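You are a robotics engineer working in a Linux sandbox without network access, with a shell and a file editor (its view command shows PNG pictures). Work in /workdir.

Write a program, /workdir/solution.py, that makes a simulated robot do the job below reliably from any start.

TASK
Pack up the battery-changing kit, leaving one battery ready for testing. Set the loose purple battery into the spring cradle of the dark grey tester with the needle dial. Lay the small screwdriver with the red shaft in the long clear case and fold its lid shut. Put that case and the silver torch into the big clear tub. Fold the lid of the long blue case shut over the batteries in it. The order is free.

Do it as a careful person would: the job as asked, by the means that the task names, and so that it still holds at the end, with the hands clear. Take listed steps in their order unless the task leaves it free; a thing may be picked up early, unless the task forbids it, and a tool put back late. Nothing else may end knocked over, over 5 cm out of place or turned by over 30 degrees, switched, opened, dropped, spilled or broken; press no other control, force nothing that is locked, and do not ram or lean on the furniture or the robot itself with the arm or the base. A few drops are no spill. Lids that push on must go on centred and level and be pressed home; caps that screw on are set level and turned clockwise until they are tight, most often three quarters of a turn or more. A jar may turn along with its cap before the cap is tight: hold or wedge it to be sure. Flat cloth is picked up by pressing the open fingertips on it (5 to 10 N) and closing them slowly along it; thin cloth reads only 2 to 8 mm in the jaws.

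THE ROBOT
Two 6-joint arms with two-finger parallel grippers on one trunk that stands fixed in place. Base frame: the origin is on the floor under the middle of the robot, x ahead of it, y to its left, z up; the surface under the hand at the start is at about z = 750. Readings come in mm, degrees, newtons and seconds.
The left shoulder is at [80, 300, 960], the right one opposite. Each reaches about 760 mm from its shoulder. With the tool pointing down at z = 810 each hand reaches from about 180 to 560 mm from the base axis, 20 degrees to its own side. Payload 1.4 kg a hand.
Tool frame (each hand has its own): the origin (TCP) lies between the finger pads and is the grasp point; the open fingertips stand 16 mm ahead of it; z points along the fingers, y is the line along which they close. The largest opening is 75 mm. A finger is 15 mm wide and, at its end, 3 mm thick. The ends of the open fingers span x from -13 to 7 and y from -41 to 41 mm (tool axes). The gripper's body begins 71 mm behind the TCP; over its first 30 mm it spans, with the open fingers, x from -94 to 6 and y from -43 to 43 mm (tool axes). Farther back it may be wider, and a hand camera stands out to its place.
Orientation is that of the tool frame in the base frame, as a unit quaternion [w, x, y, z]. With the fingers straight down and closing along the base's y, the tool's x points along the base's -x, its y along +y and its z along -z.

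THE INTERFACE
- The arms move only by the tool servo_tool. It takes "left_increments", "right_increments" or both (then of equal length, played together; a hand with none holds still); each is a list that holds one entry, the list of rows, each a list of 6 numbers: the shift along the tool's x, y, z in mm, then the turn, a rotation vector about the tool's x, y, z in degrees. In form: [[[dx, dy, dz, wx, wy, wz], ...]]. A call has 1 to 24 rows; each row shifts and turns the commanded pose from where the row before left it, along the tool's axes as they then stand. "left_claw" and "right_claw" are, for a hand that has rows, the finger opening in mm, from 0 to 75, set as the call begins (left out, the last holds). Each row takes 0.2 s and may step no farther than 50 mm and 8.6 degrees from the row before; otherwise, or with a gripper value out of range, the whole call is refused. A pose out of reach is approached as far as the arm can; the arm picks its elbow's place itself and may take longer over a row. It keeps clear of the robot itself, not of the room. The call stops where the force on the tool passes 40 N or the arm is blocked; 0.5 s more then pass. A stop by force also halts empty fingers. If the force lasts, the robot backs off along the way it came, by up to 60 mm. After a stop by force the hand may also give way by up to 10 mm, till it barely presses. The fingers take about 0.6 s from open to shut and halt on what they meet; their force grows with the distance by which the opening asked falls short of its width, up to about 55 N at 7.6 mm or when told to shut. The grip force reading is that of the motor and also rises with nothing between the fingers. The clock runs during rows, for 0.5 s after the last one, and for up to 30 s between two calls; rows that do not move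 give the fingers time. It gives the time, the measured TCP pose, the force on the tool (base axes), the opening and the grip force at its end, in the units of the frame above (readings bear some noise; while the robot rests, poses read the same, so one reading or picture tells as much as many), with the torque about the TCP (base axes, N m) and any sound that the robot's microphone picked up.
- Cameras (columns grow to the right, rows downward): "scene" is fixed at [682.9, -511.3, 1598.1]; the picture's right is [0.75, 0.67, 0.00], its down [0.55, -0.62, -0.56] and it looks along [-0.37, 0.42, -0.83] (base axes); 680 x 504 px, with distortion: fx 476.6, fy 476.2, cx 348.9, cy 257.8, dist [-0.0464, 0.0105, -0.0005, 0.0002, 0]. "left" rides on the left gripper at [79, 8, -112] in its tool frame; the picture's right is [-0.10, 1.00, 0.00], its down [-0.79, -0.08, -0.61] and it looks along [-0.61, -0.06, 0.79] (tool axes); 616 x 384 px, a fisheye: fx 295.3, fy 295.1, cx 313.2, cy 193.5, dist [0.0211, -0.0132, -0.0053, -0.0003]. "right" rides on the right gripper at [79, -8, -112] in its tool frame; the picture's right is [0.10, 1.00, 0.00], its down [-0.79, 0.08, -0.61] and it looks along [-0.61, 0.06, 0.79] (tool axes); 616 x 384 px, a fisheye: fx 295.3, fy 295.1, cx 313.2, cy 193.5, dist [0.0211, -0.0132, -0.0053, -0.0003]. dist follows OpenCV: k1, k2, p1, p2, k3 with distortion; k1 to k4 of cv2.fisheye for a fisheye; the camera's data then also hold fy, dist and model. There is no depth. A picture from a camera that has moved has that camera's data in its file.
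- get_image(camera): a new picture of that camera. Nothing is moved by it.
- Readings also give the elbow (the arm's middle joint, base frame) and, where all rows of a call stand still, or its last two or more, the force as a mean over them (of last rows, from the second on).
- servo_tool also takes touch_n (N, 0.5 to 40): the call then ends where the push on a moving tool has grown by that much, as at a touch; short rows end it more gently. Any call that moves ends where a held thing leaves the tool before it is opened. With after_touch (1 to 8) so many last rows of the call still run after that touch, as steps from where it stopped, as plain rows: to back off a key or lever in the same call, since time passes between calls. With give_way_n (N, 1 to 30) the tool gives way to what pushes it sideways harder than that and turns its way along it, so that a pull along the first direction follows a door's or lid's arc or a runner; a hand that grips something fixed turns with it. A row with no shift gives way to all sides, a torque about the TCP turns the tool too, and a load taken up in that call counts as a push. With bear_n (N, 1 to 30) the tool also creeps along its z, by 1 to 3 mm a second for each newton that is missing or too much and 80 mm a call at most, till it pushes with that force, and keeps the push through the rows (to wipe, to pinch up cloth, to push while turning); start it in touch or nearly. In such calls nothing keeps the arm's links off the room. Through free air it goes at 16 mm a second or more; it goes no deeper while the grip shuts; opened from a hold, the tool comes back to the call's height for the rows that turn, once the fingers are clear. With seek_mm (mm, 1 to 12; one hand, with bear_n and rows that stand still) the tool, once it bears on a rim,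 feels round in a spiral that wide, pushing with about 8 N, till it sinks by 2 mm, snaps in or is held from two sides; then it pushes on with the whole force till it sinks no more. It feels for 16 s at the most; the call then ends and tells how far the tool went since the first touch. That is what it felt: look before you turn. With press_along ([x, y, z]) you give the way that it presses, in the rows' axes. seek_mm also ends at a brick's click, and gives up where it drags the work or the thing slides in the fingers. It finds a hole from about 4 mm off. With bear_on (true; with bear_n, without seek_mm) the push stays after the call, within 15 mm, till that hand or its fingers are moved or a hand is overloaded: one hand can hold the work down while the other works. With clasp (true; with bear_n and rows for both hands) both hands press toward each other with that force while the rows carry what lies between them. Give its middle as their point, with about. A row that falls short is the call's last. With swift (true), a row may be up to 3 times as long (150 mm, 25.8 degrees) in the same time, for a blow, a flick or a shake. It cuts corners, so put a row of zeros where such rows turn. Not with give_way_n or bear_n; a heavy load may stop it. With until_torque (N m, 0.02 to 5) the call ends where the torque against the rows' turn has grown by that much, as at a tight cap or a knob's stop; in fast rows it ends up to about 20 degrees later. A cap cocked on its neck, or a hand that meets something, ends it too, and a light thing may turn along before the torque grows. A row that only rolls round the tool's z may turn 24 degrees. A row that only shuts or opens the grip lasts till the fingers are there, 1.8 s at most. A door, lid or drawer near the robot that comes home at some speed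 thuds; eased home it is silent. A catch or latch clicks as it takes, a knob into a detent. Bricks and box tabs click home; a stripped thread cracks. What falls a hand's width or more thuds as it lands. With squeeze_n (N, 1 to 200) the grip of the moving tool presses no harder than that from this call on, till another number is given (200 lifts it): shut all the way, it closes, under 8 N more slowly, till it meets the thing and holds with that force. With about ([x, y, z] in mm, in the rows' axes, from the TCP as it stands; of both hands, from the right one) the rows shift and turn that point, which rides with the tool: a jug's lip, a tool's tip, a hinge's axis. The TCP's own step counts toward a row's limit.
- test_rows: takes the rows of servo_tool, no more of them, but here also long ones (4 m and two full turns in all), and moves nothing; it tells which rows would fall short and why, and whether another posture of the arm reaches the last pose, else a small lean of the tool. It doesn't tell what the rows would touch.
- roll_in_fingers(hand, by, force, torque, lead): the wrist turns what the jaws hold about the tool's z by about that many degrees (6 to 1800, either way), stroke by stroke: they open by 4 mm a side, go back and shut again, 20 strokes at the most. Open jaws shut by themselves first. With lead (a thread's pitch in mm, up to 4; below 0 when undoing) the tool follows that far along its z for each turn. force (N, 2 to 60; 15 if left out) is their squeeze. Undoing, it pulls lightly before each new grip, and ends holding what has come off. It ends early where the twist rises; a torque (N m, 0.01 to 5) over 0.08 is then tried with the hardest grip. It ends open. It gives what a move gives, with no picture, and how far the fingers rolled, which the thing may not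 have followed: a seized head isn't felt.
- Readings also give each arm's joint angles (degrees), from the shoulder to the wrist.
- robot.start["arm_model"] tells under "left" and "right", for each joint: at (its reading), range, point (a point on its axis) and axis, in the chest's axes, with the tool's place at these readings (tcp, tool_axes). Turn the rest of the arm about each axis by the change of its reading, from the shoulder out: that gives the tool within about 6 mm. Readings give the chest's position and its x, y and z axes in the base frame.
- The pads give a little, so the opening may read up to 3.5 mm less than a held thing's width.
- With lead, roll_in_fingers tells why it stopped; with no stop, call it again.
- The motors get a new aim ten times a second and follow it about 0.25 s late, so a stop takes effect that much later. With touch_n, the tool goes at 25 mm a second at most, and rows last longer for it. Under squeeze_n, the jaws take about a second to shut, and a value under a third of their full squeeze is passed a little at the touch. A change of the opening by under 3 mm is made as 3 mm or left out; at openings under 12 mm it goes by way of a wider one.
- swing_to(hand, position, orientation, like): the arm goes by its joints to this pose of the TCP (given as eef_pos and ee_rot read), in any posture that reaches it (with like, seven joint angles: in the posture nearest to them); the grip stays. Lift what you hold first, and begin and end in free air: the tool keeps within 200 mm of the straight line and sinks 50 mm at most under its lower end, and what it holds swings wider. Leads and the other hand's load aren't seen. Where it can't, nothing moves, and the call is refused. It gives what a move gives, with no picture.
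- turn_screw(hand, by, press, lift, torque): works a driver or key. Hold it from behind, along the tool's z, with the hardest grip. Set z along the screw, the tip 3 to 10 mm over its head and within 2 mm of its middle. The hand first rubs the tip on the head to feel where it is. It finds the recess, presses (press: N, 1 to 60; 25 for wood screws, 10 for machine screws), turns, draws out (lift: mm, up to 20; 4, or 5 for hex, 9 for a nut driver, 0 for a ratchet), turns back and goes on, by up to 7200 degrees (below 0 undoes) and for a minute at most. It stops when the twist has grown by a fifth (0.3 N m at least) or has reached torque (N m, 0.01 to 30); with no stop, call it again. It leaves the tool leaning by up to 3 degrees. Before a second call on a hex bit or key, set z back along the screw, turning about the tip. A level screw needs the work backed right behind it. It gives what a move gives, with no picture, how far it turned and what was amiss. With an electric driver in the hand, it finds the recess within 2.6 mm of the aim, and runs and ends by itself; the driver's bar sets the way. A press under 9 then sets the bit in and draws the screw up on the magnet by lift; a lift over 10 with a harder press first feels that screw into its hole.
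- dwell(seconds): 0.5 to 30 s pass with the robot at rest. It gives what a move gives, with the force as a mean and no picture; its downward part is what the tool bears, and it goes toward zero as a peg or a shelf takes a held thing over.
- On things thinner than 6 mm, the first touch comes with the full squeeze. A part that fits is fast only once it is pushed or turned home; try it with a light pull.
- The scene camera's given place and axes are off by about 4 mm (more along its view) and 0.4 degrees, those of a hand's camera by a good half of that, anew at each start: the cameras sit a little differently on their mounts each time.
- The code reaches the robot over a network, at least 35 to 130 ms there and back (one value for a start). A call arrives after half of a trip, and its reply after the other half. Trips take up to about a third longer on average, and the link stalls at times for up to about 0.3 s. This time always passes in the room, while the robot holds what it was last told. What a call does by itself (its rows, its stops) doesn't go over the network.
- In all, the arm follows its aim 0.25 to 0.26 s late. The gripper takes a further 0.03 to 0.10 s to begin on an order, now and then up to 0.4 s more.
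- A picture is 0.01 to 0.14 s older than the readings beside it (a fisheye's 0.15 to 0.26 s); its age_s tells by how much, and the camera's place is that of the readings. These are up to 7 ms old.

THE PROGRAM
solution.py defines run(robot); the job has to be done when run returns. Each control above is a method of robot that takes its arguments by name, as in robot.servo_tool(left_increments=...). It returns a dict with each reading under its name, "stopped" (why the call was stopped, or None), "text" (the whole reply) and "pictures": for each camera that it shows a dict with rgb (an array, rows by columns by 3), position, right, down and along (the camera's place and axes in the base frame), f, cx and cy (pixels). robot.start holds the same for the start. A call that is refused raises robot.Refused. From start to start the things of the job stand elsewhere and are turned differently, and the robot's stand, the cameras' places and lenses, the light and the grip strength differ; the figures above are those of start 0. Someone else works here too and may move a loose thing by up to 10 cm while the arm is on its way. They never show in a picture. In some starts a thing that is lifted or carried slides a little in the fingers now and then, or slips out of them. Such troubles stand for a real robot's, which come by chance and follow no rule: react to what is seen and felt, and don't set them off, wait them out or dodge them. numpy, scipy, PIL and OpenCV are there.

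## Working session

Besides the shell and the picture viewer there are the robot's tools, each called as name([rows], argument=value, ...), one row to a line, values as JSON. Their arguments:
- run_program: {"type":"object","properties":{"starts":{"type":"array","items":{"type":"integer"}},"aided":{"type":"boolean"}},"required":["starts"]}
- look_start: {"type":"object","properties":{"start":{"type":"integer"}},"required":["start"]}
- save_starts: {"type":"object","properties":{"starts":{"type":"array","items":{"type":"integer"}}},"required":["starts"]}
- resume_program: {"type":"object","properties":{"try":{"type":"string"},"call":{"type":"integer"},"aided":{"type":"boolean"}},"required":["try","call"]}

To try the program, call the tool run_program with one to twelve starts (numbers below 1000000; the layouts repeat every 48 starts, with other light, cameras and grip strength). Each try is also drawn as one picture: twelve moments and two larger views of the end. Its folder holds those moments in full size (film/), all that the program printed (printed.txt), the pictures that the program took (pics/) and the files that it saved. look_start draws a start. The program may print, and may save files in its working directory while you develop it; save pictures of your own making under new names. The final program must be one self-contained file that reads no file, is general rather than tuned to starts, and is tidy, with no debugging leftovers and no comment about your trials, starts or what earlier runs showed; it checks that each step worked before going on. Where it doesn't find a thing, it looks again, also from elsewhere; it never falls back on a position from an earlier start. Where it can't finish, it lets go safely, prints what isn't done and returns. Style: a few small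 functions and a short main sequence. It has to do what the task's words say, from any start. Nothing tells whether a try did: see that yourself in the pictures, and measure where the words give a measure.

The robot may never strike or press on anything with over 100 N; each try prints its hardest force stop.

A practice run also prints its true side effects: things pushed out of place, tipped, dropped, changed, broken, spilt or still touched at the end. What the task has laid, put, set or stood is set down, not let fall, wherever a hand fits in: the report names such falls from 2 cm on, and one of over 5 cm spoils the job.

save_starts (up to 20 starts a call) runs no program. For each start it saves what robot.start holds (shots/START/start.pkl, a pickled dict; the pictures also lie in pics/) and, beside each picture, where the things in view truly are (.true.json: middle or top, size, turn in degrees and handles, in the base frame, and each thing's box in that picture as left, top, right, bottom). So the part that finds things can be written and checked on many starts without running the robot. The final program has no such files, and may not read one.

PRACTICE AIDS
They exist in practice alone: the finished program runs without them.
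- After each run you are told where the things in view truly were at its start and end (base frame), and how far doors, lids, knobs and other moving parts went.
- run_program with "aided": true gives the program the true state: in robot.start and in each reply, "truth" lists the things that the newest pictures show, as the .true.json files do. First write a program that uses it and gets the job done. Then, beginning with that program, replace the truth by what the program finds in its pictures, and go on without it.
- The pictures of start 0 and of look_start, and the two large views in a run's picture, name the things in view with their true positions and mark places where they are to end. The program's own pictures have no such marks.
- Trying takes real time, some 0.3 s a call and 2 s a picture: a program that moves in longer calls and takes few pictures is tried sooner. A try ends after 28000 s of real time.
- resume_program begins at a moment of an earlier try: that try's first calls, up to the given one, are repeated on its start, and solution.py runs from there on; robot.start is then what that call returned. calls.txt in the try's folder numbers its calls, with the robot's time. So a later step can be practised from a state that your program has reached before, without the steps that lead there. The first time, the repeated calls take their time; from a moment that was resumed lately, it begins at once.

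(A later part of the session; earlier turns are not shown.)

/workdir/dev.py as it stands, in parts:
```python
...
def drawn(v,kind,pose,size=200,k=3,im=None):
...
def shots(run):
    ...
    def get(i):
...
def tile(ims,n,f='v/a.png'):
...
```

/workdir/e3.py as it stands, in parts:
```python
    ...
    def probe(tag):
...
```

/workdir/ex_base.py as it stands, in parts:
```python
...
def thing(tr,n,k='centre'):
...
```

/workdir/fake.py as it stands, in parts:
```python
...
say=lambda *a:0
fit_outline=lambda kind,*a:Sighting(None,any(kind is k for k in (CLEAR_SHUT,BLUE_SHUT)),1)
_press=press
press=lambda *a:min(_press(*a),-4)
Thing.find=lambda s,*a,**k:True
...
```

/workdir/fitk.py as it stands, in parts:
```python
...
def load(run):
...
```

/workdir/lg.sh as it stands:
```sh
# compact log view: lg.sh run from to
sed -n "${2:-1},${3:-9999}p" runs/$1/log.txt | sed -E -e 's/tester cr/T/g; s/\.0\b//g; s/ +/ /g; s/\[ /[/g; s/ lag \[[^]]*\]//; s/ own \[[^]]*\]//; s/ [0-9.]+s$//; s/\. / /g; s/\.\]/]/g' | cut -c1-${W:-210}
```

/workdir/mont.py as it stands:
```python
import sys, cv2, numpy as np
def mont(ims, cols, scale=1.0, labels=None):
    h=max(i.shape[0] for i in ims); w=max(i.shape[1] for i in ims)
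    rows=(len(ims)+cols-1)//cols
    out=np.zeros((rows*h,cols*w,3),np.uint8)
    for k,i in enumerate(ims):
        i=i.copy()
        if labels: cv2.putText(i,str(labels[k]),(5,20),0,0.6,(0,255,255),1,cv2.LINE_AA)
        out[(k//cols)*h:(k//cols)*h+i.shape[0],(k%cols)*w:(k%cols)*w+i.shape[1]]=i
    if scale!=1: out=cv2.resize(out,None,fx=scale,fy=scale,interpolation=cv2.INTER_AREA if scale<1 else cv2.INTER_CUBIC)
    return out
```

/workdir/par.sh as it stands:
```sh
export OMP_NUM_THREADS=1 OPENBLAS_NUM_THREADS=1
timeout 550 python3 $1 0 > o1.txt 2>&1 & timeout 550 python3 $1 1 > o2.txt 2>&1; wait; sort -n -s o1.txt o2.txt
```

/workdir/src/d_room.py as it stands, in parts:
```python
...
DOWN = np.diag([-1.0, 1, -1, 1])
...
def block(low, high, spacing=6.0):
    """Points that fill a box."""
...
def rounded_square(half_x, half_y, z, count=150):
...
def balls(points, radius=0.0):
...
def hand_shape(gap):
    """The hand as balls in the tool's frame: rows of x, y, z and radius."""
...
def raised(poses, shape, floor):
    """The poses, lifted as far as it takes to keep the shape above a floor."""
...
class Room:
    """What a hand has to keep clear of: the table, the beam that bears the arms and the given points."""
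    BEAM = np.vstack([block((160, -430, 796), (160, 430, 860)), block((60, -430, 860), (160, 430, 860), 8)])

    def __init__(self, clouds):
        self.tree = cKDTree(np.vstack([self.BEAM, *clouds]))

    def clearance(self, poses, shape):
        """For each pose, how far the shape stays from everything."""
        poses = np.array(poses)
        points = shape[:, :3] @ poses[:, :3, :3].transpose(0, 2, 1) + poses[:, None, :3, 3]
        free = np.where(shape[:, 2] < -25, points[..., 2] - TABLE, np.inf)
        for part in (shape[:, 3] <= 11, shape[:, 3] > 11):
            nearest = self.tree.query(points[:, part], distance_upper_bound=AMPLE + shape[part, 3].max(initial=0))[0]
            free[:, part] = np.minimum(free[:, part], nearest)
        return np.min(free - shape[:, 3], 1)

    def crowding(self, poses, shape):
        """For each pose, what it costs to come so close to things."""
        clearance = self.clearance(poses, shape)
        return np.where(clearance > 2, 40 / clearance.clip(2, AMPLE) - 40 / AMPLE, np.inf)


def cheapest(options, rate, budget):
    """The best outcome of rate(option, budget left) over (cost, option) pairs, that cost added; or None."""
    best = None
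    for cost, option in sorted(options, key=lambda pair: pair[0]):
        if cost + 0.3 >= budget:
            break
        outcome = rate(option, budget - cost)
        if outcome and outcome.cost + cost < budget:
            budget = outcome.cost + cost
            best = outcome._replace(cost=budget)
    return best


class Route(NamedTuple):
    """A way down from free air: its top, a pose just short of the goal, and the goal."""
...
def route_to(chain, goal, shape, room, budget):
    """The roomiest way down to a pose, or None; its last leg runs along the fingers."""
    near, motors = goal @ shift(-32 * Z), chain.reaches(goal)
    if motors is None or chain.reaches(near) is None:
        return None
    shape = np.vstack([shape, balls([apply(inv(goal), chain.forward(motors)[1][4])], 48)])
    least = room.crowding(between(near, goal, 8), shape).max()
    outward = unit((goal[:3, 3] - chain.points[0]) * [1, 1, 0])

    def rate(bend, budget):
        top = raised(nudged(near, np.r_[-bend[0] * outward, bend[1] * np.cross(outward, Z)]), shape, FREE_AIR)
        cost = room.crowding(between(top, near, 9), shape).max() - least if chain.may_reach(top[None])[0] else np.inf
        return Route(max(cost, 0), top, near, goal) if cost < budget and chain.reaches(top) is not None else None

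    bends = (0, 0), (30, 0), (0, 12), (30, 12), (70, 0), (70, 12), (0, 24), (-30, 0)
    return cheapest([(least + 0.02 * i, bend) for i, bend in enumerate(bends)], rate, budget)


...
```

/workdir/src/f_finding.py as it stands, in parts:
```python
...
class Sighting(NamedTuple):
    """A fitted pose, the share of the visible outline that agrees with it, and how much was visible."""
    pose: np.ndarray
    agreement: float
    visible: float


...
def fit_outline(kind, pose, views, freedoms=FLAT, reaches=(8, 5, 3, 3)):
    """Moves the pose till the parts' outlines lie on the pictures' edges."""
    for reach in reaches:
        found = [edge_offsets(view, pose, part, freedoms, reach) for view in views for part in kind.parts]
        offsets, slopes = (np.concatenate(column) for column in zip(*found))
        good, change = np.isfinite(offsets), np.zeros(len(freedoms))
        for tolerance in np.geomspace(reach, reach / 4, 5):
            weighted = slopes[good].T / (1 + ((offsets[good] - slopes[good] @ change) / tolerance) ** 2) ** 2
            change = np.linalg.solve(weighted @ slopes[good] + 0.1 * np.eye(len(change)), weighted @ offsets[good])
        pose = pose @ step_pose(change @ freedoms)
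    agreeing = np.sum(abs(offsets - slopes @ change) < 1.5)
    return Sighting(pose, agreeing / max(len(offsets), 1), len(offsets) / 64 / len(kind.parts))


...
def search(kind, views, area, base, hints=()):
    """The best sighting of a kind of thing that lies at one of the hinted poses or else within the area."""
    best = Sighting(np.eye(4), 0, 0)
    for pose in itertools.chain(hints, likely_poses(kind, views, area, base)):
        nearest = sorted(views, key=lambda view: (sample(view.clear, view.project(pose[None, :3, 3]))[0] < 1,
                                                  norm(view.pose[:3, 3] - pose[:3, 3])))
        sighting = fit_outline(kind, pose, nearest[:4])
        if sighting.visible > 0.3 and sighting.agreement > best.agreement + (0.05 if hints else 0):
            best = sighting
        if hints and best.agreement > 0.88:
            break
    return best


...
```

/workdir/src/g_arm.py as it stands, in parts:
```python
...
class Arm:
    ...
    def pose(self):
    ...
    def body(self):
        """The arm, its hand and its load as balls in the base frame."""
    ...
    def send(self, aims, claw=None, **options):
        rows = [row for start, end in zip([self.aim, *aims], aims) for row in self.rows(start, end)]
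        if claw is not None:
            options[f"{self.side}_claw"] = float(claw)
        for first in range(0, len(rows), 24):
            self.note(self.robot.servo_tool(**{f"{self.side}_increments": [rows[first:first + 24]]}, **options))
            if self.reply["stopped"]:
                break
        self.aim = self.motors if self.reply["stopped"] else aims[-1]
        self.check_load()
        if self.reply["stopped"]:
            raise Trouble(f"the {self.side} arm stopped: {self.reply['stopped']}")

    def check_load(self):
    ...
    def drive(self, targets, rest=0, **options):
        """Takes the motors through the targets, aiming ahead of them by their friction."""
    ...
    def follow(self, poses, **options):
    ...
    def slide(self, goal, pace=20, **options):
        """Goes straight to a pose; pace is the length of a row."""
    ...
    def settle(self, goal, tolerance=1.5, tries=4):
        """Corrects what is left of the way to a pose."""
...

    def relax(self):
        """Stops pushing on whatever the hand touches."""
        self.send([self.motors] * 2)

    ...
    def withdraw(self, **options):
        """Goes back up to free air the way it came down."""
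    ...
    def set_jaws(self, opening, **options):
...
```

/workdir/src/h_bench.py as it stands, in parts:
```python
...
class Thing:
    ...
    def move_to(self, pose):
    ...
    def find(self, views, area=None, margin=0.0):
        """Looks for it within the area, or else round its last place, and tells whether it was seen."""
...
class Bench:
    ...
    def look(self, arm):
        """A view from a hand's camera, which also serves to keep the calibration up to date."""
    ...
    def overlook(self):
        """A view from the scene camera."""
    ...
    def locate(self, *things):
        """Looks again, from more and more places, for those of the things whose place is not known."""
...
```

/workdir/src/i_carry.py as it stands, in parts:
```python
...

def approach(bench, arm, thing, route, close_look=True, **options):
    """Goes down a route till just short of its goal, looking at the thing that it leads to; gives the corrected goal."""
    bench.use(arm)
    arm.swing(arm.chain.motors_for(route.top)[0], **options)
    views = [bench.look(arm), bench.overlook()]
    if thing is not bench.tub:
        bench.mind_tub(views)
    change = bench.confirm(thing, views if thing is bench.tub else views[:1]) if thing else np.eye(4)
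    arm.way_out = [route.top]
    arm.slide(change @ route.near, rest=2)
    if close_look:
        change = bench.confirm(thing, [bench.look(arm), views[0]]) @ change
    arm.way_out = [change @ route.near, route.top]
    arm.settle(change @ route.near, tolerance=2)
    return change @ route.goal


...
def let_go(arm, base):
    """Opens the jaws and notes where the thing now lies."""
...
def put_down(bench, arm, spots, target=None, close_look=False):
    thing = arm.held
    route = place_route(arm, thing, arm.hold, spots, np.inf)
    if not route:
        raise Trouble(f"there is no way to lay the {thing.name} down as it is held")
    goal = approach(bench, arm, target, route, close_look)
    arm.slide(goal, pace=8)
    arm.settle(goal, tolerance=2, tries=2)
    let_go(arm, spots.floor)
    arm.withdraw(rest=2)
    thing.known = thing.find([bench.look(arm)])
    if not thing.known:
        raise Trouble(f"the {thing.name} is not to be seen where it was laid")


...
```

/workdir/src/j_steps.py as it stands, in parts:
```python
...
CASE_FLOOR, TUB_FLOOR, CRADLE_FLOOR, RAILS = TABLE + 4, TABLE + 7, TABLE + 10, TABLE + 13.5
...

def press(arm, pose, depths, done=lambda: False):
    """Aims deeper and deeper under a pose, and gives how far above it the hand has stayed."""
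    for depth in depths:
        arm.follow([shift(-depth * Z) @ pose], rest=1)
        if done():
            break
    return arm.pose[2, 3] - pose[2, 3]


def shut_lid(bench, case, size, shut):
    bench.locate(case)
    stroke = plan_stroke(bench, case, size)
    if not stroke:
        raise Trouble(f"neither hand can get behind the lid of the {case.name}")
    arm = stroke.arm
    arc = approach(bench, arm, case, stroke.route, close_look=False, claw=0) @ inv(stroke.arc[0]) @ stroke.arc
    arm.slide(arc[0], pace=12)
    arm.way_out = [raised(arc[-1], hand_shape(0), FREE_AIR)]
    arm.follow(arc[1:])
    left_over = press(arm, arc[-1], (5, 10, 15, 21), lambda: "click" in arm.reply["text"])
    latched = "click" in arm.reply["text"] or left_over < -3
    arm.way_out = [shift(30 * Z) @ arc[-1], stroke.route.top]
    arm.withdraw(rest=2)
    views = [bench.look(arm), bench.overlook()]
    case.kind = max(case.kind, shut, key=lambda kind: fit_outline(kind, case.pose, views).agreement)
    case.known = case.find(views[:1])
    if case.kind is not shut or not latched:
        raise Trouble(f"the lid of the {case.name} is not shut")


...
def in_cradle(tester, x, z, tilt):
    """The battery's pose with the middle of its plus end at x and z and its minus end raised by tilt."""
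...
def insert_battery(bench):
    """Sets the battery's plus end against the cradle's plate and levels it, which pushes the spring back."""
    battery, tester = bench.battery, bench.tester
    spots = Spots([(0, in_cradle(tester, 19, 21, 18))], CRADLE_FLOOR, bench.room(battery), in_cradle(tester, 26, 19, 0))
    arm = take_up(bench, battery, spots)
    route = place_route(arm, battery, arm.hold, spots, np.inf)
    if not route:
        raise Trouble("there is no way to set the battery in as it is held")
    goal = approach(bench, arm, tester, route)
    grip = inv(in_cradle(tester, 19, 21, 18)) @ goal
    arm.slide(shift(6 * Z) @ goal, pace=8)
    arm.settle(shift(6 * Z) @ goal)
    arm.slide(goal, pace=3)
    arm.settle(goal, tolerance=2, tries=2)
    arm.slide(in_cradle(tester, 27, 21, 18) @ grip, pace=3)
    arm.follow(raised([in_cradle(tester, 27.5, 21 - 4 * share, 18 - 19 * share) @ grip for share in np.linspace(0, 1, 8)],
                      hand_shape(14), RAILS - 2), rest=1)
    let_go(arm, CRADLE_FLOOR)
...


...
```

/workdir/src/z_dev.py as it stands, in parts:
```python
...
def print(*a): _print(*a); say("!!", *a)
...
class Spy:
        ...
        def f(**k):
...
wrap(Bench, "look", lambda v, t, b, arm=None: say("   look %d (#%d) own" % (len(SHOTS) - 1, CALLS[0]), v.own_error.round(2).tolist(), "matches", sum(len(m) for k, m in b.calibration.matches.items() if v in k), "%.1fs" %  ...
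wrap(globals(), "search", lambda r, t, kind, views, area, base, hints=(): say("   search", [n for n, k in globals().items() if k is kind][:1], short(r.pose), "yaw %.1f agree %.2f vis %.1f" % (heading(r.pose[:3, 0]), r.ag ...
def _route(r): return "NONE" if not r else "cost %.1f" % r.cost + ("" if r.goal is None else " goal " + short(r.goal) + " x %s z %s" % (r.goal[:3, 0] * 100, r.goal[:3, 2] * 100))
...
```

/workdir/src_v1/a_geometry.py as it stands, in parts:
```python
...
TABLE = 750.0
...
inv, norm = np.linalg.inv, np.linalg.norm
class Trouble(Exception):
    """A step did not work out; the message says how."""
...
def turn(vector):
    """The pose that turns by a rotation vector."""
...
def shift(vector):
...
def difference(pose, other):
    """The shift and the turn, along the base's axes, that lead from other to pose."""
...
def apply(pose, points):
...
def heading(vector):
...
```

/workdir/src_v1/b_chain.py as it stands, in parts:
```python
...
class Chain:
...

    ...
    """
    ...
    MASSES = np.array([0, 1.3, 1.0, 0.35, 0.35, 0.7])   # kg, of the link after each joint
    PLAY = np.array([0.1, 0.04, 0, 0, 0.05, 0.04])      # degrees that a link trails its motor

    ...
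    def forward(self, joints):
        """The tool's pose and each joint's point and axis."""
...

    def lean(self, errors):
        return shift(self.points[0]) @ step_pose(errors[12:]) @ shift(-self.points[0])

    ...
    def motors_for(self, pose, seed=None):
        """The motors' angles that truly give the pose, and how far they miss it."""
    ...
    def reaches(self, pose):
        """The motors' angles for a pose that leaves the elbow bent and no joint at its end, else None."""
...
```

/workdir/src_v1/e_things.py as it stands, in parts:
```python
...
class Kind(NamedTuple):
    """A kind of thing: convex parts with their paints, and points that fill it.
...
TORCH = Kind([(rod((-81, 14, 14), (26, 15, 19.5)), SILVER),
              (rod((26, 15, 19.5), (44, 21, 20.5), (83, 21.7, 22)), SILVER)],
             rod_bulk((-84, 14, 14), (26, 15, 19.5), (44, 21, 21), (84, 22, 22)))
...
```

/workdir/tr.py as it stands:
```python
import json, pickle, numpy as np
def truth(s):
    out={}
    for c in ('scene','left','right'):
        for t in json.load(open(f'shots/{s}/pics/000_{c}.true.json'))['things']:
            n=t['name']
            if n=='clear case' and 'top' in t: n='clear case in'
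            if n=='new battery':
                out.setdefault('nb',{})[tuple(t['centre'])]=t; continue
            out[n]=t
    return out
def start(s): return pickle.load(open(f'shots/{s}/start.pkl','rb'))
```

```bash
cd /workdir && cat > t35.py <<'EOF'
from dev import *
import re
o=pickle.load(open('runs/014_start1/probe.pkl','rb'))
room=Room([])
T={}
for y,yaw,z,lean,t in o:
    m=re.search(r'row ([\d, ]+) \(row (\d+): ([^;]*); short by ([\d.]+)',t)
    if not m: T[y,yaw,z,lean]='  ok  '; continue
    rows=[int(a) for a in m[1].split(',')]
    k=24
    if 24 not in rows: T[y,yaw,z,lean]='  ok* '; continue
    while k-1 in rows: k-=1
    x=370-10*(k-1)
    if int(m[2])==k and 'body' in m[3]:
        x+=float(m[4]); P=shift([x,y,z])@turn(-lean*Y)@turn(yaw*Z)@DOWN
        T[y,yaw,z,lean]='%3.0f/%2.0f'%(x,room.clearance([P],hand_shape(75))[0].clip(-9,99))
    else: T[y,yaw,z,lean]='%3d%s'%(x+5,' ? ' if int(m[2])!=k else m[3][:7:3])
for z,lean in ((770,0),(850,0),(920,0),(770,-20)):
    print(z,lean)
    for y in (120,50,-30,-120,-220,-330,-450): print('%5d'%y,*[T[y,yaw,z,lean] for yaw in (0,45,90,135,-45,-90)],sep=' | ')
EOF
python3 t35.py; grep -n "out of reach" runs/*/log.txt | head -3 | cut -c1-500
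```

```text
770 0
  120 | 165 ?  | 215 ?  | 225 ?  | 275/10 | 213/ 6 | 375jn6
   50 | 171/-2 | 214/ 6 | 228/ 9 | 275/10 | 213/ 6 | 375jn6
  -30 | 171/-2 | 214/ 6 | 228/ 9 | 275/10 | 212/ 6 | 375jn6
 -120 | 171/-2 | 214/ 6 | 228/ 9 | 275/10 | 212/ 6 | 305jn6
 -220 | 190/ 6 | 214/ 6 | 228/ 9 | 275/10 | 212/ 6 | 228/ 9
 -330 | 202/ 6 | 214/ 6 | 228/ 9 | 375jn6 | 212/ 5 | 228/ 9
 -450 | 171/-2 | 214/ 7 | 255jn6 | 375jn6 | 156/ 4 |   ok  
850 0
  120 | 165 ?  | 195 ?  | 205 ?  | 215 ?  | 201/ 5 | 375jn6
   50 | 171/ 3 | 201/ 5 | 209/ 3 | 214/ 1 | 201/ 5 | 375jn6
  -30 | 171/ 3 | 200/ 4 | 209/ 3 | 214/ 0 | 200/ 4 | 375jn6
 -120 | 171/ 3 | 200/ 4 | 209/ 3 | 214/ 1 | 200/ 4 | 305jn6
 -220 | 171/ 3 | 200/ 4 | 209/ 3 | 214/ 1 | 200/ 4 | 209/ 3
 -330 | 218/99 | 200/ 4 | 209/ 3 | 375jn6 | 200/ 4 | 209/ 3
 -450 | 171/ 3 | 200/ 4 | 255jn6 | 375jn6 | 144/ 7 |   ok  
920 0
  120 |   ok*  |   ok*  |   ok*  |   ok*  | 145 ?  | 375jn6
   50 |   ok*  |   ok*  |   ok*  |   ok   |   ok   | 375jn6
  -30 |   ok   |   ok   |   ok   |   ok   |   ok   | 375jn6
 -120 |   ok   |   ok   |   ok   |   ok   |   ok   | 305jn6
 -220 |   ok   | 166/99 |   ok   | 158/99 | 160/99 | 188/99
 -330 | 182/99 | 175/99 | 186/99 | 375jn6 | 163/99 | 184/99
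 -450 |   ok   |   ok   | 255jn6 | 375jn6 |   ok   |   ok  
770 -20
  120 | 155 ?  | 195 ?  | 205 ?  | 245 ?  | 195 ?  | 375jn6
   50 | 155 ?  | 195 ?  | 205 ?  | 247/ 6 | 194/ 5 | 375jn6
  -30 | 163/ 3 | 194/ 5 | 205/ 5 | 247/ 6 | 194/ 5 | 375jn6
 -120 | 162/ 2 | 194/ 5 | 205/ 5 | 247/ 6 | 194/ 5 | 235jn6
 -220 | 163/ 3 | 194/ 5 | 205/ 5 | 247/ 6 | 194/ 5 | 205/ 5
 -330 | 163/ 3 | 194/ 5 | 205/ 6 | 375jn6 | 194/ 5 | 205/ 5
 -450 | 163/ 3 | 194/ 5 | 205/ 5 | 375jn6 |   ok   |   ok  
runs/012_start1/log.txt:227:  #155 t232.9 r (222.4 53.0 814.1) z [   0.    0. -100.] F [ 0.1 -1.2  1.4] gap 46.0 0.0 right hand out of reach, approached as far as the arm can: row 6 (row 6: the arm would meet the robot's body; short by 12.0 mm and 0.0 degrees) | tester cr [551.0, 206.0, 760.0] y-87.0 | tester cr 2.2
runs/012_start1/log.txt:230:  #157 t234.1 r (222.8 52.1 813.3) z [  -0.1    0.2 -100. ] F [1.3 0.1 1.8] gap 46.0 0.0 right hand out of reach, approached as far as the arm can: row 1 (row 1: the arm would meet the robot's body; short by 7.0 mm and 1.0 degrees) | tester cr [551.0, 206.0, 760.0] y-87.0 | tester cr 2.2
runs/012_start1/log.txt:235:  #161 t237.5 r (223.3 49.5 810.6) z [  -0.2   -0.2 -100. ] F [-0.9 -0.8  1.3] gap 46.0 0.0 right hand out of reach, approached as far as the arm can: row 3 (row 3: the arm would meet the robot's body; short by 7.0 mm and 0.0 degrees) | tester cr [551.0, 206.0, 760.0] y-87.0 | tester cr 2.2
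```

```bash
cd /workdir && cat > t36.py <<'EOF'
from dev import *
for n in range(48):
    T=truth(n); f=lambda k:'(%4d %4d %4d)'%(*T[k].get('centre',T[k].get('top'))[:2],T[k]['yaw'])
    print('%2d'%n,*[k[:3]+f(k) for k in ('tester cradle','doubtful battery','small screwdriver','clear case','torch','blue case')],'tub'+f('clear plastic tub'))
EOF
python3 t36.py
```

```text
 0 tes( 604   23  -90) dou( 603  101 -147) sma( 365   -2 -176) cle( 434  161  -77) tor( 277 -273 -105) blu( 440 -464  -90) tub( 480 -194  -90)
 1 tes( 554  212  -90) dou( 548  366   98) sma( 232  246   94) cle( 366  250   58) tor( 250   -3   90) blu( 390 -275  -90) tub( 430   -5  -90)
 2 tes( 654  106  -90) dou( 597  215 -172) sma( 372  181   69) cle( 487  257  -80) tor( 314 -159   84) blu( 490 -381  -90) tub( 587 -113   88)
 3 tes( 604   80  -90) dou( 478  113  160) sma( 264  170   74) cle( 389  206  -84) tor( 292 -289  -96) blu( 440 -407  -90) tub( 507 -127   88)
 4 tes( 654  -13  -90) dou( 709  162  178) sma( 401  -96  129) cle( 431  119  -68) tor( 410 -276   98) blu( 490 -500  -90) tub( 642 -234    0)
 5 tes( 654  301  -90) dou( 556  414   77) sma( 340  357   75) cle( 492  329 -175) tor( 329   44   72) blu( 490 -186  -90) tub( 612   75   86)
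 6 tes( 604   50  -90) dou( 592  212  136) sma( 266  118 -106) cle( 380  154  -90) tor( 290 -203  -83) blu( 440 -437  -90) tub( 535 -150   -1)
 7 tes( 604  184  -90) dou( 629  302  158) sma( 294  148   82) cle( 456  273  178) tor( 280 -140  113) blu( 440 -303  -90) tub( 514  -20 -177)
 8 tes( 554  148  -90) dou( 607  369  -88) sma( 354   98  175) cle( 395  238   95) tor( 228  -56   73) blu( 390 -339  -90) tub( 430  -69  -90)
 9 tes( 554  292  -90) dou( 515  384   61) sma( 240  350   68) cle( 368  351   79) tor( 212  110  -89) blu( 390 -195  -90) tub( 516   71  176)
10 tes( 654   96  -90) dou( 621  303 -149) sma( 429  110  -83) cle( 433  238 -177) tor( 330 -148 -109) blu( 490 -391  -90) tub( 530 -121  -90)
11 tes( 604   13  -90) dou( 652  185    5) sma( 305   -6   89) cle( 479  126 -103) tor( 284 -299  103) blu( 440 -474  -90) tub( 562 -192  173)
12 tes( 604  191  -90) dou( 454  373  -30) sma( 284  277  -66) cle( 466  207   30) tor( 290 -100   92) blu( 440 -296  -90) tub( 480  -26  -90)
13 tes( 604   44  -90) dou( 600  284   47) sma( 365  -58 -112) cle( 425  129  -47) tor( 354 -232  -73) blu( 440 -443  -90) tub( 558 -163  180)
14 tes( 604   62  -90) dou( 577  233  -52) sma( 302   11 -124) cle( 446  125 -116) tor( 304 -280   73) blu( 440 -425  -90) tub( 549 -145 -179)
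15 tes( 554   71  -90) dou( 583  297    1) sma( 301  105  -69) cle( 420  164  -90) tor( 240 -206  -90) blu( 390 -416  -90) tub( 498 -145 -177)
16 tes( 604  121  -90) dou( 513  342  157) sma( 301  151    9) cle( 472  188   63) tor( 290 -156  -90) blu( 440 -366  -90) tub( 475  -99  175)
17 tes( 604   68  -90) dou( 554  182   18) sma( 297  208   97) cle( 457   89 -170) tor( 275 -297   78) blu( 440 -419  -90) tub( 480 -149  -90)
18 tes( 604   39  -90) dou( 506  205  -71) sma( 310  131   88) cle( 408  115  105) tor( 275 -161  -93) blu( 440 -448  -90) tub( 529 -180   96)
19 tes( 554  316  -90) dou( 392  428 -143) sma( 214  214   69) cle( 377  331  -10) tor( 240   39  -90) blu( 390 -171  -90) tub( 427  119   88)
20 tes( 654  181  -90) dou( 698  322  108) sma( 323  254  -86) cle( 496  245   32) tor( 331 -112   93) blu( 490 -306  -90) tub( 622  -41 -176)
21 tes( 554   86  -90) dou( 593  226  178) sma( 347   59 -176) cle( 413  172   15) tor( 237 -153   94) blu( 390 -401  -90) tub( 418 -151  -90)
22 tes( 604   17  -90) dou( 523  213  121) sma( 298   64  -87) cle( 406   51  112) tor( 322 -212  -96) blu( 440 -470  -90) tub( 510 -213   90)
23 tes( 627  147  -90) dou( 658  276 -110) sma( 318  162  -75) cle( 463  194  -47) tor( 315  -89  -89) blu( 463 -340  -90) tub( 503  -70  -90)
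24 tes( 604   42  -90) dou( 617  230 -114) sma( 274   -5   82) cle( 381  101  -88) tor( 282 -275  -76) blu( 440 -445  -90) tub( 511 -165   -2)
25 tes( 604   43  -90) dou( 626  275 -116) sma( 373  131 -179) cle( 443   49  164) tor( 290 -234  -90) blu( 440 -444  -90) tub( 480 -174  -90)
26 tes( 604  137  -90) dou( 669  305  122) sma( 280  218   76) cle( 457  224  -59) tor( 267 -232  100) blu( 440 -350  -90) tub( 511  -94   91)
27 tes( 554   31  -90) dou( 514  227   97) sma( 213  -31  108) cle( 394  105  172) tor( 232 -309   83) blu( 390 -456  -90) tub( 438 -181  -80)
28 tes( 604  110  -90) dou( 571  310   11) sma( 267   92  104) cle( 436  246  132) tor( 283 -100  102) blu( 440 -377  -90) tub( 496 -107 -173)
29 tes( 554  253  -90) dou( 623  347 -129) sma( 216  244  108) cle( 409  267   -3) tor( 240  -24  -90) blu( 390 -234  -90) tub( 424   26   90)
30 tes( 604  118  -90) dou( 618  239 -132) sma( 284  218 -108) cle( 480  221   68) tor( 288 -215  126) blu( 440 -369  -90) tub( 520  -93   -3)
31 tes( 604  137  -90) dou( 634  372 -139) sma( 275  268  118) cle( 479  223  -84) tor( 290 -140  -90) blu( 440 -350  -90) tub( 548  -81   83)
32 tes( 554   81  -90) dou( 403  191   -2) sma( 229  150  -70) cle( 389  103    9) tor( 265 -218   -2) blu( 390 -406  -90) tub( 560 -130  -82)
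33 tes( 654   83  -90) dou( 586  215  107) sma( 335  206   80) cle( 480  108   10) tor( 332 -265  -77) blu( 490 -404  -90) tub( 537 -121  177)
34 tes( 604  204  -90) dou( 586  380  166) sma( 294  162 -111) cle( 477  258  103) tor( 282  -41   93) blu( 440 -283  -90) tub( 480  -13  -90)
35 tes( 554  116  -90) dou( 568  324  165) sma( 237  135  101) cle( 382  215  116) tor( 249 -183 -110) blu( 390 -371  -90) tub( 468 -108   95)
36 tes( 604   88  -90) dou( 694  221   38) sma( 285   51   60) cle( 494  210 -107) tor( 300 -195  -91) blu( 440 -399  -90) tub( 480 -129  -90)
37 tes( 604   44  -90) dou( 646  253   75) sma( 269  178 -112) cle( 430  212  -85) tor( 296 -146  -77) blu( 440 -443  -90) tub( 588 -168   11)
38 tes( 654   76  -90) dou( 669  171   56) sma( 347  150  -89) cle( 487  179 -177) tor( 344  -84  -68) blu( 490 -411  -90) tub( 581 -137  -95)
39 tes( 654  281  -90) dou( 608  420  -50) sma( 344  192   72) cle( 458  386   30) tor( 340    4  -90) blu( 490 -206  -90) tub( 575   66 -180)
40 tes( 654  138  -90) dou( 645  272  160) sma( 336  139  -98) cle( 483  171  -14) tor( 340 -139  -90) blu( 490 -349  -90) tub( 530  -63  -85)
41 tes( 554   34  -90) dou( 601  218  141) sma( 306  135  -87) cle( 426  192 -101) tor( 212 -186  -84) blu( 390 -453  -90) tub( 429 -170    2)
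42 tes( 654  -45  -90) dou( 694   57  -45) sma( 320  -86 -115) cle( 544   68   69) tor( 321 -425  100) blu( 490 -532  -90) tub( 598 -238    1)
43 tes( 604  168  -90) dou( 584  240   -5) sma( 417  146  166) cle( 401  297  176) tor( 290 -109  -90) blu( 440 -319  -90) tub( 490  -41   96)
44 tes( 604  158  -90) dou( 644  367    1) sma( 294   85 -124) cle( 450  234  111) tor( 275 -187   87) blu( 440 -329  -90) tub( 514  -63    3)
45 tes( 604   84  -90) dou( 653  196 -163) sma( 346   63 -170) cle( 431  205 -125) tor( 280 -252  -96) blu( 440 -403  -90) tub( 488 -109   -1)
46 tes( 554  153  -90) dou( 449  289 -167) sma( 271  300 -145) cle( 400  186    0) tor( 304 -108  -84) blu( 390 -334  -90) tub( 510  -52   81)
47 tes( 604   61  -90) dou( 663  173  111) sma( 295   43  120) cle( 449  120 -125) tor( 324 -303 -123) blu( 440 -426  -90) tub( 544 -162   91)
```

```bash
cd /workdir && cat > t37.py <<'EOF'
from dev import *
get,S=shots('runs/012_start0')
ims=[]
for i in (55,57,58):
    v=get(i); P=shift([477.9,-250.6,757])@turn(2.6*Z)
    ims.append(drawn(v,TORCH,P,330))
    for c in [(0,0,0,1.5),(.3,.4,.3,0)]:
        w=get(i); w.rgb=np.repeat((v.channels@np.float32(c))[...,None],3,2)*150; ims.append(drawn(w,Kind([(TORCH.parts[0][0]*[1,1,1],0),(TORCH.parts[1][0],0)],TORCH.bulk),P,330))
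tile(ims,3)
EOF
python3 t37.py
```

```text
/workdir/dev.py:5: RuntimeWarning: invalid value encountered in power
  def bright(i,g=0.7): return np.clip(255*(i/255.)**g,0,255).astype(np.uint8)[...,::-1].copy()
/workdir/dev.py:5: RuntimeWarning: invalid value encountered in cast
  def bright(i,g=0.7): return np.clip(255*(i/255.)**g,0,255).astype(np.uint8)[...,::-1].copy()
```

View /workdir/v/a.png

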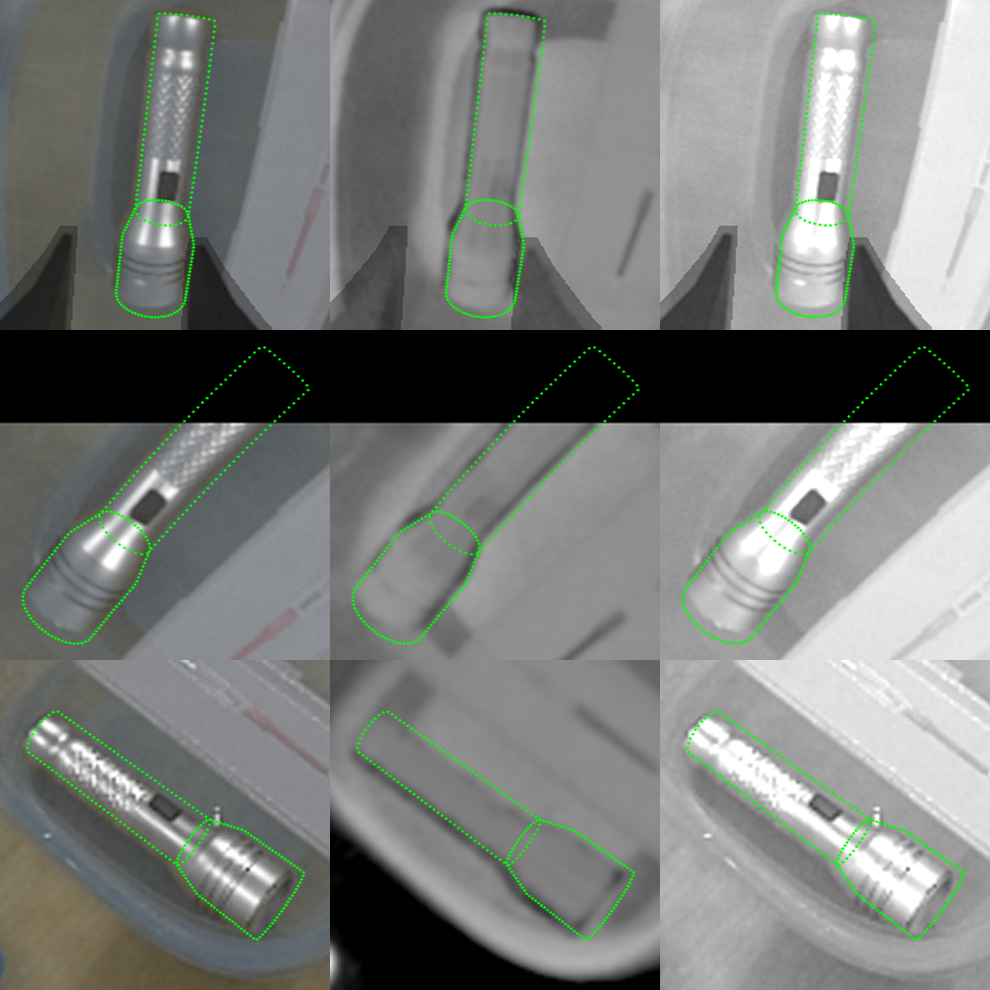

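```bash
cd /workdir && bash lg.sh 012_start0 23 39 | cut -c1-170; bash lg.sh 012_start0 76 93 | cut -c1-170 | grep -v search; python3 - <<'EOF'
import re
def sub(f,a,b,n=1):
    s=open(f).read(); assert s.count(a)>=1,(f,a); open(f,'w').write(s.replace(a,b) if n==0 else s.replace(a,b,n))
open('ed.py','w').write('''def sub(f,a,b):
    f='/workdir/src/'+[n for n in __import__('os').listdir('/workdir/src') if n.startswith(f+'_')][0]
    s=open(f).read(); assert s.count(a)==1,(f,s.count(a),a); open(f,'w').write(s.replace(a,b))
''')
EOF
```

```text
== shut_blue_case t 37.8 call 25
 approach right blue case holding None cost 0 goal (510.1 -460.2 832.6) x [-91 37.6 -17.4] z [16 -6.6 -98.5]
 #26 t51 r (506.6 -457.6 905.6) z [16.6 -7.4 -98.3] F [-6.5 1.9 -2.1] gap 0 42 T [604, 23, 760] y-90
 look 11 (#27) matches 173 0.2s T [604, 23, 760] y-90
 scene 12
 search ['TUB'] (475.2 -191.7 750) yaw 90.4 agree 0.82 vis 1.3 moved [2.5 -1.9 -1.1]
 search ['BLUE_OPEN'] (436.6 -460.4 750) yaw -89.9 agree 0.69 vis 0.8 moved [0.3 1.4 -0.3]
 #29 t53.5 r (504.2 -457.8 863) z [15.2 -6.4 -98.6] F [0.9 0.1 1.8] gap 0 42.6 T [604, 23, 760] y-90
 settled [-0.6 -0 -0.5 0.1 0.4 0 ]
 #30 t54.7 r (509.5 -459.6 831.2) z [16.1 -6.7 -98.5] F [0.5 0.9 1.9] gap 0 42.5 T [604, 23, 760] y-90
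 #31 t57.7 r (410.1 -458.9 795.9) z [16.2 -6.6 -98.5] F [0.5 1.6 1.8] gap 0 42.5 T [604, 23, 760] y-90
 #32 t58.6 r (409.6 -458.7 791.4) z [16 -6.5 -98.5] F [-0.9 1.1 2.6] gap 0 42.4 heard: click | T [604, 23, 760] y-90
 #33 t61.4 r (504.7 -457.6 906.5) z [16.1 -7.1 -98.4] F [-7.8 3 -2.1] gap 0 41.9 T [604, 23, 760] y-90
 look 13 (#34) matches 308 0.2s T [604, 23, 760] y-90
 scene 14
 search ['BLUE_SHUT'] (437.3 -460 750) yaw -89.9 agree 1.00 vis 0.5 moved [0.6 0.4 -0 ]
== state stow_screwdriver at call 35
== shut_clear_case t 93.5 call 56
 approach left clear case holding None cost 0.4 goal (496.2 182.7 826.6) x [-94.7 32.2 0 ] z [0 0 -100]
 #57 t96.8 l (466.9 190.5 905.2) z [-0.9 -0.2 -100 ] F [-8.7 1.8 -1.3] gap 0 0 T [604, 23, 760] y-90
 look 22 (#58) matches 333 0.3s T [604, 23, 760] y-90
 scene 23
 #60 t99.5 l (496.9 180 858.3) z [0.3 0 -100 ] F [-8.1 2.4 -0.4] gap 0 0.1 T [604, 23, 760] y-90
 settled [0.7 -1.6 0.3 -0.1 -0.2 -0.1]
 #61 t100.7 l (496.3 182.7 825.6) z [-0.5 -0 -100 ] F [2 -0.4 2.1] gap 0 0 T [604, 23, 760] y-90
 #62 t103.6 l (407 159 793) z [-0.3 -0.1 -100 ] F [3.9 -1.1 2.1] gap 0.4 0.3 T [604, 23, 760] y-90
 #63 t104.6 l (407.5 160.4 792.3) z [-0.2 0.4 -100 ] F [-1.2 0.9 4 ] gap 0 0.2 T [604, 23, 760] y-90
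 #64 t105.6 l (407.7 160.6 789.4) z [-0.3 0.1 -100 ] F [2.2 -1.1 6.8] gap 0 0.3 heard: click | T [604, 23, 760] y-90
 #65 t108.1 l (468.9 190.5 905.8) z [-0 -0.1 -100 ] F [-7.2 1.4 -2.4] gap 0 0.2 T [604, 23, 760] y-90
 look 24 (#66) matches 426 0.3s T [604, 23, 760] y-90
 scene 25
== state load_battery at call 67
```

```bash
cd /workdir && cat > p1.py <<'EOF'
from ed import sub
# stiffness and push
sub('b','''    PLAY = np.array''','''    STIFFNESS = np.array([70, 88, 90, 13, 5, 4])        # N m for each radian that a joint is held off its aim
    PLAY = np.array''')
sub('b','''    def lean(self, errors):''','''    def strain(self, joints, force):
        """How far beyond these angles the joints have to aim for the tool to push with a force."""
        tool, points, axes = self.forward(joints)
        return np.degrees(np.sum(np.cross(tool[:3, 3] - points, force / 1000) * axes, 1) / self.STIFFNESS)

    def lean(self, errors):''')
sub('g','''    def relax(self):''','''    def press(self, pose, force):
        """Goes to a pose and bears straight down there; gives how far above the pose the hand has stayed."""
        motors = self.chain.motors_for(pose, self.motors)[0]
        self.drive(np.linspace(self.aim, motors + self.chain.strain(motors, -force * Z), 4)[1:], rest=2)
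        return self.pose[2, 3] - pose[2, 3]

    def relax(self):''')
sub('g','''            if self.reply["stopped"]:
                break
        self.aim = self.motors if self.reply["stopped"] else aims[-1]
        self.check_load()
        if self.reply["stopped"]:
            raise Trouble(f"the {self.side} arm stopped: {self.reply['stopped']}")
''','''            hitch = self.reply["stopped"] or ("out of reach" in self.reply["text"] and "a pose is out of reach")
            if hitch:
                break
        self.aim = self.motors if hitch else aims[-1]
        self.check_load()
        if hitch:
            raise Trouble(f"the {self.side} arm stopped: {hitch}")
''')
# the robot's own body
sub('d','''    """What a hand has to keep clear of: the table, the beam that bears the arms and the given points."""
    BEAM = np.vstack([block((160, -430, 796), (160, 430, 860)), block((60, -430, 860), (160, 430, 860), 8)])

    def __init__(self, clouds):
        self.tree = cKDTree(np.vstack([self.BEAM, *clouds]))
''','''    """What a hand has to keep clear of: a floor, the beam that bears the arms and the given points."""
    BEAM = np.vstack([block((160, -430, 796), (160, 430, 860)), block((60, -430, 860), (160, 430, 860), 8)])

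    def __init__(self, clouds, floor=TABLE):
        self.tree, self.floor = cKDTree(np.vstack([self.BEAM, *clouds])), floor
''')
sub('d','points[..., 2] - TABLE, np.inf)','points[..., 2] - self.floor, np.inf)')
sub('d','''def cheapest(options''','''BODY = Room([rounded_square(48, 48, z, 50) + [60, y, 0] for y in (-300, 300) for z in range(860, 1020, 8)], floor=0)


def clears_body(chain, stations, shape):
    """Whether the robot, which goes by its motors' angles, will let the hand pass by its own body."""
    way = np.linspace(stations[:-1], stations[1:], 6).reshape(-1, 6)
    return BODY.clearance([chain.forward(motors)[0] for motors in way], shape).min() > 12


def cheapest(options''')
sub('d','''    near, motors = goal @ shift(-32 * Z), chain.reaches(goal)
    if motors is None or chain.reaches(near) is None:
        return None
    shape = np.vstack([shape, balls([apply(inv(goal), chain.forward(motors)[1][4])], 48)])
''','''    near = goal @ shift(-32 * Z)
    stations = [chain.reaches(goal), chain.reaches(near)]
    if any(motors is None for motors in stations) or not clears_body(chain, stations, shape):
        return None
    shape = np.vstack([shape, balls([apply(inv(goal), chain.forward(stations[0])[1][4])], 48)])
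''')
sub('d','''        return Route(max(cost, 0), top, near, goal) if cost < budget and chain.reaches(top) is not None else None
''','''        motors = chain.reaches(top) if cost < budget else None
        if motors is not None and clears_body(chain, [stations[1], motors], shape[:-1]):
            return Route(max(cost, 0), top, near, goal)
''')
# sightings
sub('f','''    """A fitted pose, the share of the visible outline that agrees with it, and how much was visible."""
    pose: np.ndarray
    agreement: float
    visible: float
''','''    """A fitted pose and the share of the visible outline that agrees with it, less if little is visible."""
    pose: np.ndarray
    agreement: float
''')
sub('f','agreeing / max(len(offsets), 1), len(offsets) / 64 / len(kind.parts))','agreeing / max(len(offsets), 0.65 * 64 * len(kind.parts)))')
sub('f','Sighting(np.eye(4), 0, 0)','Sighting(np.eye(4), 0)')
sub('f','sighting.visible > 0.3 and ','')
sub('z','agree %.2f vis %.1f" % (heading(r.pose[:3, 0]), r.agreement, r.visible)','agree %.2f" % (heading(r.pose[:3, 0]), r.agreement)')
# approach with open jaws
sub('i','''def approach(bench, arm, thing, route, close_look=True, **options):''','''def approach(bench, arm, thing, route, close_look=True, claw=None):''')
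sub('i','arm.chain.motors_for(route.top)[0], **options)','arm.chain.motors_for(route.top)[0], claw=None if arm.held else 75)')
sub('i','arm.slide(change @ route.near, rest=2)','arm.slide(change @ route.near, rest=2, claw=claw)')
sub('i','''    thing.known = thing.find([bench.look(arm)])
    if not thing.known:''','''    thing.known = thing.find([bench.look(arm)], margin=-0.15)
    if not thing.known:''')
sub('j','''def press(arm, pose, depths, done=lambda: False):
    """Aims deeper and deeper under a pose, and gives how far above it the hand has stayed."""
    for depth in depths:
        arm.follow([shift(-depth * Z) @ pose], rest=1)
        if done():
            break
    return arm.pose[2, 3] - pose[2, 3]


''','')
sub('j','''    left_over = press(arm, arc[-1], (5, 10, 15, 21), lambda: "click" in arm.reply["text"])
    latched = "click" in arm.reply["text"] or left_over < -3
''','''    latched = "click" in arm.reply["text"] or any(
        arm.press(shift(-4 * Z) @ arc[-1], force) < 1 or "click" in arm.reply["text"] for force in (4, 8, 12))
''')
sub('j','''    arm.withdraw(rest=2)
    views = [bench.look(arm), bench.overlook()]
    case.kind''','''    arm.withdraw(rest=2)
    arm.set_jaws(75)
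    views = [bench.look(arm), bench.overlook()]
    case.kind''')
s=open('/workdir/src/j_steps.py').read()
s=s[:s.index('    arm.follow(raised([in_cradle(tester, 27.5')]+'''    levelling = raised([in_cradle(tester, 27.5, 21 - 4 * share, 18 - 19 * share) @ grip for share in np.linspace(0, 1, 8)],
                       hand_shape(14), RAILS - 1)
    arm.follow(levelling)
    arm.press(levelling[-1], 4)
    let_go(arm, CRADLE_FLOOR)
    arm.way_out[0] = levelling[-1] @ shift(-32 * Z)
    arm.slide(arm.way_out[0], pace=8, rest=2)
    return arm


def press_battery(arm, tester, x):
    """Presses on the battery with the fingertips astride it, and gives how far it stands above its seat there."""
    along = apply(inv(tester.pose), [arm.pose[:3, 3], arm.pose[:3, 3] + arm.pose[:3, 2]])
    pitch = np.arcsin(along[1, 0] - along[0, 0])
    astride = shift(apply(tester.pose, [x, 0, 17]) - apply(arm.pose, [0, 0, 16 + 5.7 / np.cos(pitch) + 5 * abs(np.tan(pitch))])) @ arm.pose
    above = astride @ shift(-14 * Z)
    arm.slide(above, pace=10, claw=8)
    arm.settle(above)
    arm.slide(astride, pace=5)
    left_over = arm.press(astride, 6)
    arm.relax()
    arm.slide(above, pace=6)
    return left_over


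def load_battery(bench):
    battery, tester = bench.battery, bench.tester
    bench.locate(tester, battery)
    arm = insert_battery(bench)
    tester.find([bench.look(arm)])
    left_over = [press_battery(arm, tester, x) for x in (-9, 9)]
    arm.withdraw(rest=2, claw=75)
    view = bench.look(arm)
    tester.find([view])
    battery.move_to(in_cradle(tester, 26, 17, 0))
    battery.known = battery.find([view])
    offset = difference(battery.pose, in_cradle(tester, 26, 17, 0))
    say("   seat", left_over, offset)
    if not battery.known or max(left_over) > 2.5 or norm(offset[:3]) > 5 or norm(offset[3:]) > 6:
        raise Trouble("the battery does not sit in the cradle")
'''
open('/workdir/src/j_steps.py','w').write(s)
EOF
python3 p1.py && sed -i 's/^_press=press$/_press=Arm.press/; s/^press=lambda \*a:min(_press(\*a),-4)$/Arm.press=lambda *a:min(_press(*a),-4)/; s/(CLEAR_SHUT,BLUE_SHUT)),1)/(CLEAR_SHUT,BLUE_SHUT)))/' fake.py && time bash par.sh fake.py
```

```text
0 ok ['screw:l', 'batte:l', 'batte:l', 'clear:l', 'clear:r', 'torch:r'] sim 36+199 calls 118 cpu 4.0
load_battery: neither hand can take the battery to its place
stow_case: neither hand reaches into the tub
stow_torch: neither hand can take the torch to its place
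load_battery: neither hand can take the battery to its place
stow_case: neither hand can take the clear case to its place
1 ok ['screw:l', 'batte:l', 'clear:l', 'torch:r'] sim 38+163 calls 94 cpu 2.3
2 ok ['screw:l', 'batte:l', 'batte:l', 'clear:l', 'clear:r', 'torch:r'] sim 36+203 calls 115 cpu 4.1
3 ok ['screw:l', 'batte:l', 'batte:l', 'clear:l', 'clear:r', 'torch:r'] sim 36+194 calls 113 cpu 3.5
4 [True, True, True, False, True, True] ['screw:r', 'clear:l', 'clear:r', 'torch:r'] sim 36+134 calls 77 cpu 2.9
5 ok ['screw:l', 'batte:l', 'clear:l', 'torch:l'] sim 38+143 calls 89 cpu 2.6
6 ok ['screw:l', 'batte:l', 'batte:l', 'clear:l', 'clear:r', 'torch:r'] sim 37+203 calls 118 cpu 4.1
7 ok ['screw:l', 'batte:l', 'batte:l', 'clear:l', 'torch:r'] sim 37+172 calls 103 cpu 3.4
8 ok ['screw:l', 'batte:l', 'clear:l', 'torch:r'] sim 38+152 calls 91 cpu 3.3
9 ok ['screw:l', 'batte:l', 'clear:l', 'torch:l'] sim 38+160 calls 96 cpu 2.5
10 ok ['screw:l', 'batte:l', 'batte:l', 'clear:l', 'clear:r', 'torch:r'] sim 36+196 calls 113 cpu 5.0
11 ok ['screw:l', 'batte:l', 'clear:l', 'clear:r', 'torch:r'] sim 36+168 calls 102 cpu 3.7
12 ok ['screw:l', 'batte:l', 'clear:l', 'torch:r'] sim 36+152 calls 92 cpu 3.2
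13 ok ['screw:l', 'batte:l', 'clear:l', 'clear:r', 'torch:r'] sim 36+177 calls 104 cpu 3.0
14 ok ['screw:l', 'batte:l', 'clear:l', 'clear:r', 'torch:r'] sim 36+175 calls 104 cpu 3.7
15 ok ['screw:l', 'batte:l', 'clear:l', 'clear:r', 'torch:r'] sim 36+173 calls 103 cpu 3.2
16 ok ['screw:l', 'batte:l', 'batte:l', 'clear:l', 'clear:r', 'torch:r'] sim 37+203 calls 116 cpu 4.4
17 ok ['screw:l', 'batte:l', 'clear:l', 'clear:r', 'torch:r'] sim 36+168 calls 101 cpu 2.9
18 ok ['screw:l', 'batte:l', 'clear:l', 'clear:r', 'torch:r'] sim 36+168 calls 102 cpu 3.3
19 ok ['screw:l', 'batte:l', 'clear:l', 'torch:l'] sim 37+140 calls 88 cpu 2.5
20 [True, True, True, True, False, False] ['screw:l', 'batte:l', 'batte:l'] sim 36+124 calls 78 cpu 3.0
21 ok ['screw:l', 'batte:l', 'batte:l', 'clear:l', 'torch:r'] sim 36+176 calls 104 cpu 4.9
22 ok ['screw:l', 'batte:l', 'batte:l', 'clear:r', 'torch:r'] sim 36+176 calls 103 cpu 2.5
23 ok ['screw:l', 'batte:l', 'batte:l', 'clear:l', 'clear:r', 'torch:r'] sim 36+191 calls 113 cpu 3.9
24 ok ['screw:l', 'batte:l', 'batte:l', 'clear:r', 'torch:r'] sim 36+172 calls 104 cpu 3.7
25 ok ['screw:l', 'batte:l', 'batte:l', 'clear:r', 'clear:r', 'torch:r'] sim 36+192 calls 114 cpu 4.4
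26 ok ['screw:l', 'batte:l', 'batte:l', 'clear:l', 'clear:r', 'torch:r'] sim 37+198 calls 114 cpu 3.7
27 ok ['screw:l', 'batte:l', 'clear:r', 'torch:r'] sim 36+152 calls 92 cpu 3.2
28 ok ['screw:l', 'batte:l', 'clear:l', 'clear:r', 'torch:r'] sim 37+172 calls 102 cpu 2.8
29 ok ['screw:l', 'batte:l', 'batte:l', 'clear:l', 'torch:l'] sim 38+166 calls 100 cpu 2.8
30 ok ['screw:l', 'batte:l', 'batte:l', 'clear:l', 'clear:r', 'torch:r'] sim 36+203 calls 118 cpu 5.1
31 ok ['screw:l', 'batte:l', 'batte:l', 'clear:l', 'clear:r', 'torch:r'] sim 38+197 calls 114 cpu 5.2
32 ok ['screw:r', 'batte:l', 'clear:l', 'clear:r', 'torch:r'] sim 36+178 calls 103 cpu 3.3
33 ok ['screw:l', 'batte:l', 'batte:l', 'clear:l', 'clear:r', 'torch:r'] sim 36+196 calls 114 cpu 3.8
34 ok ['screw:l', 'batte:l', 'batte:l', 'clear:l', 'torch:r'] sim 38+185 calls 107 cpu 4.0
35 ok ['screw:l', 'batte:l', 'batte:l', 'clear:l', 'clear:r', 'torch:r'] sim 37+196 calls 114 cpu 3.8
36 ok ['screw:l', 'batte:l', 'clear:l', 'clear:r', 'torch:r'] sim 36+179 calls 102 cpu 3.6
37 ok ['screw:l', 'batte:l', 'clear:l', 'clear:r', 'torch:r'] sim 37+179 calls 105 cpu 3.1
38 ok ['screw:l', 'batte:l', 'clear:l', 'clear:r', 'torch:r'] sim 36+183 calls 104 cpu 3.1
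39 ok ['screw:l', 'batte:l', 'clear:l', 'torch:l'] sim 38+149 calls 90 cpu 2.4
40 ok ['screw:l', 'batte:l', 'batte:l', 'clear:l', 'clear:r', 'torch:r'] sim 36+201 calls 115 cpu 4.6
41 ok ['screw:l', 'batte:l', 'batte:l', 'clear:l', 'clear:r', 'torch:r'] sim 37+208 calls 118 cpu 4.8
42 [True, True, True, False, False, True] ['screw:r', 'torch:r'] sim 36+90 calls 55 cpu 3.6
43 ok ['screw:l', 'batte:l', 'clear:l', 'torch:r'] sim 36+149 calls 90 cpu 2.4
44 ok ['screw:l', 'batte:l', 'clear:l', 'clear:r', 'torch:r'] sim 37+172 calls 104 cpu 3.1
45 ok ['screw:l', 'batte:l', 'batte:l', 'clear:l', 'clear:r', 'torch:r'] sim 36+194 calls 114 cpu 4.7
46 ok ['screw:l', 'batte:l', 'clear:l', 'torch:r'] sim 36+147 calls 91 cpu 2.6
47 ok ['screw:l', 'batte:l', 'batte:l', 'clear:l', 'clear:r', 'torch:r'] sim 37+200 calls 117 cpu 5.3
real	1m27.437s
user	2m50.620s
sys	0m0.180s
```

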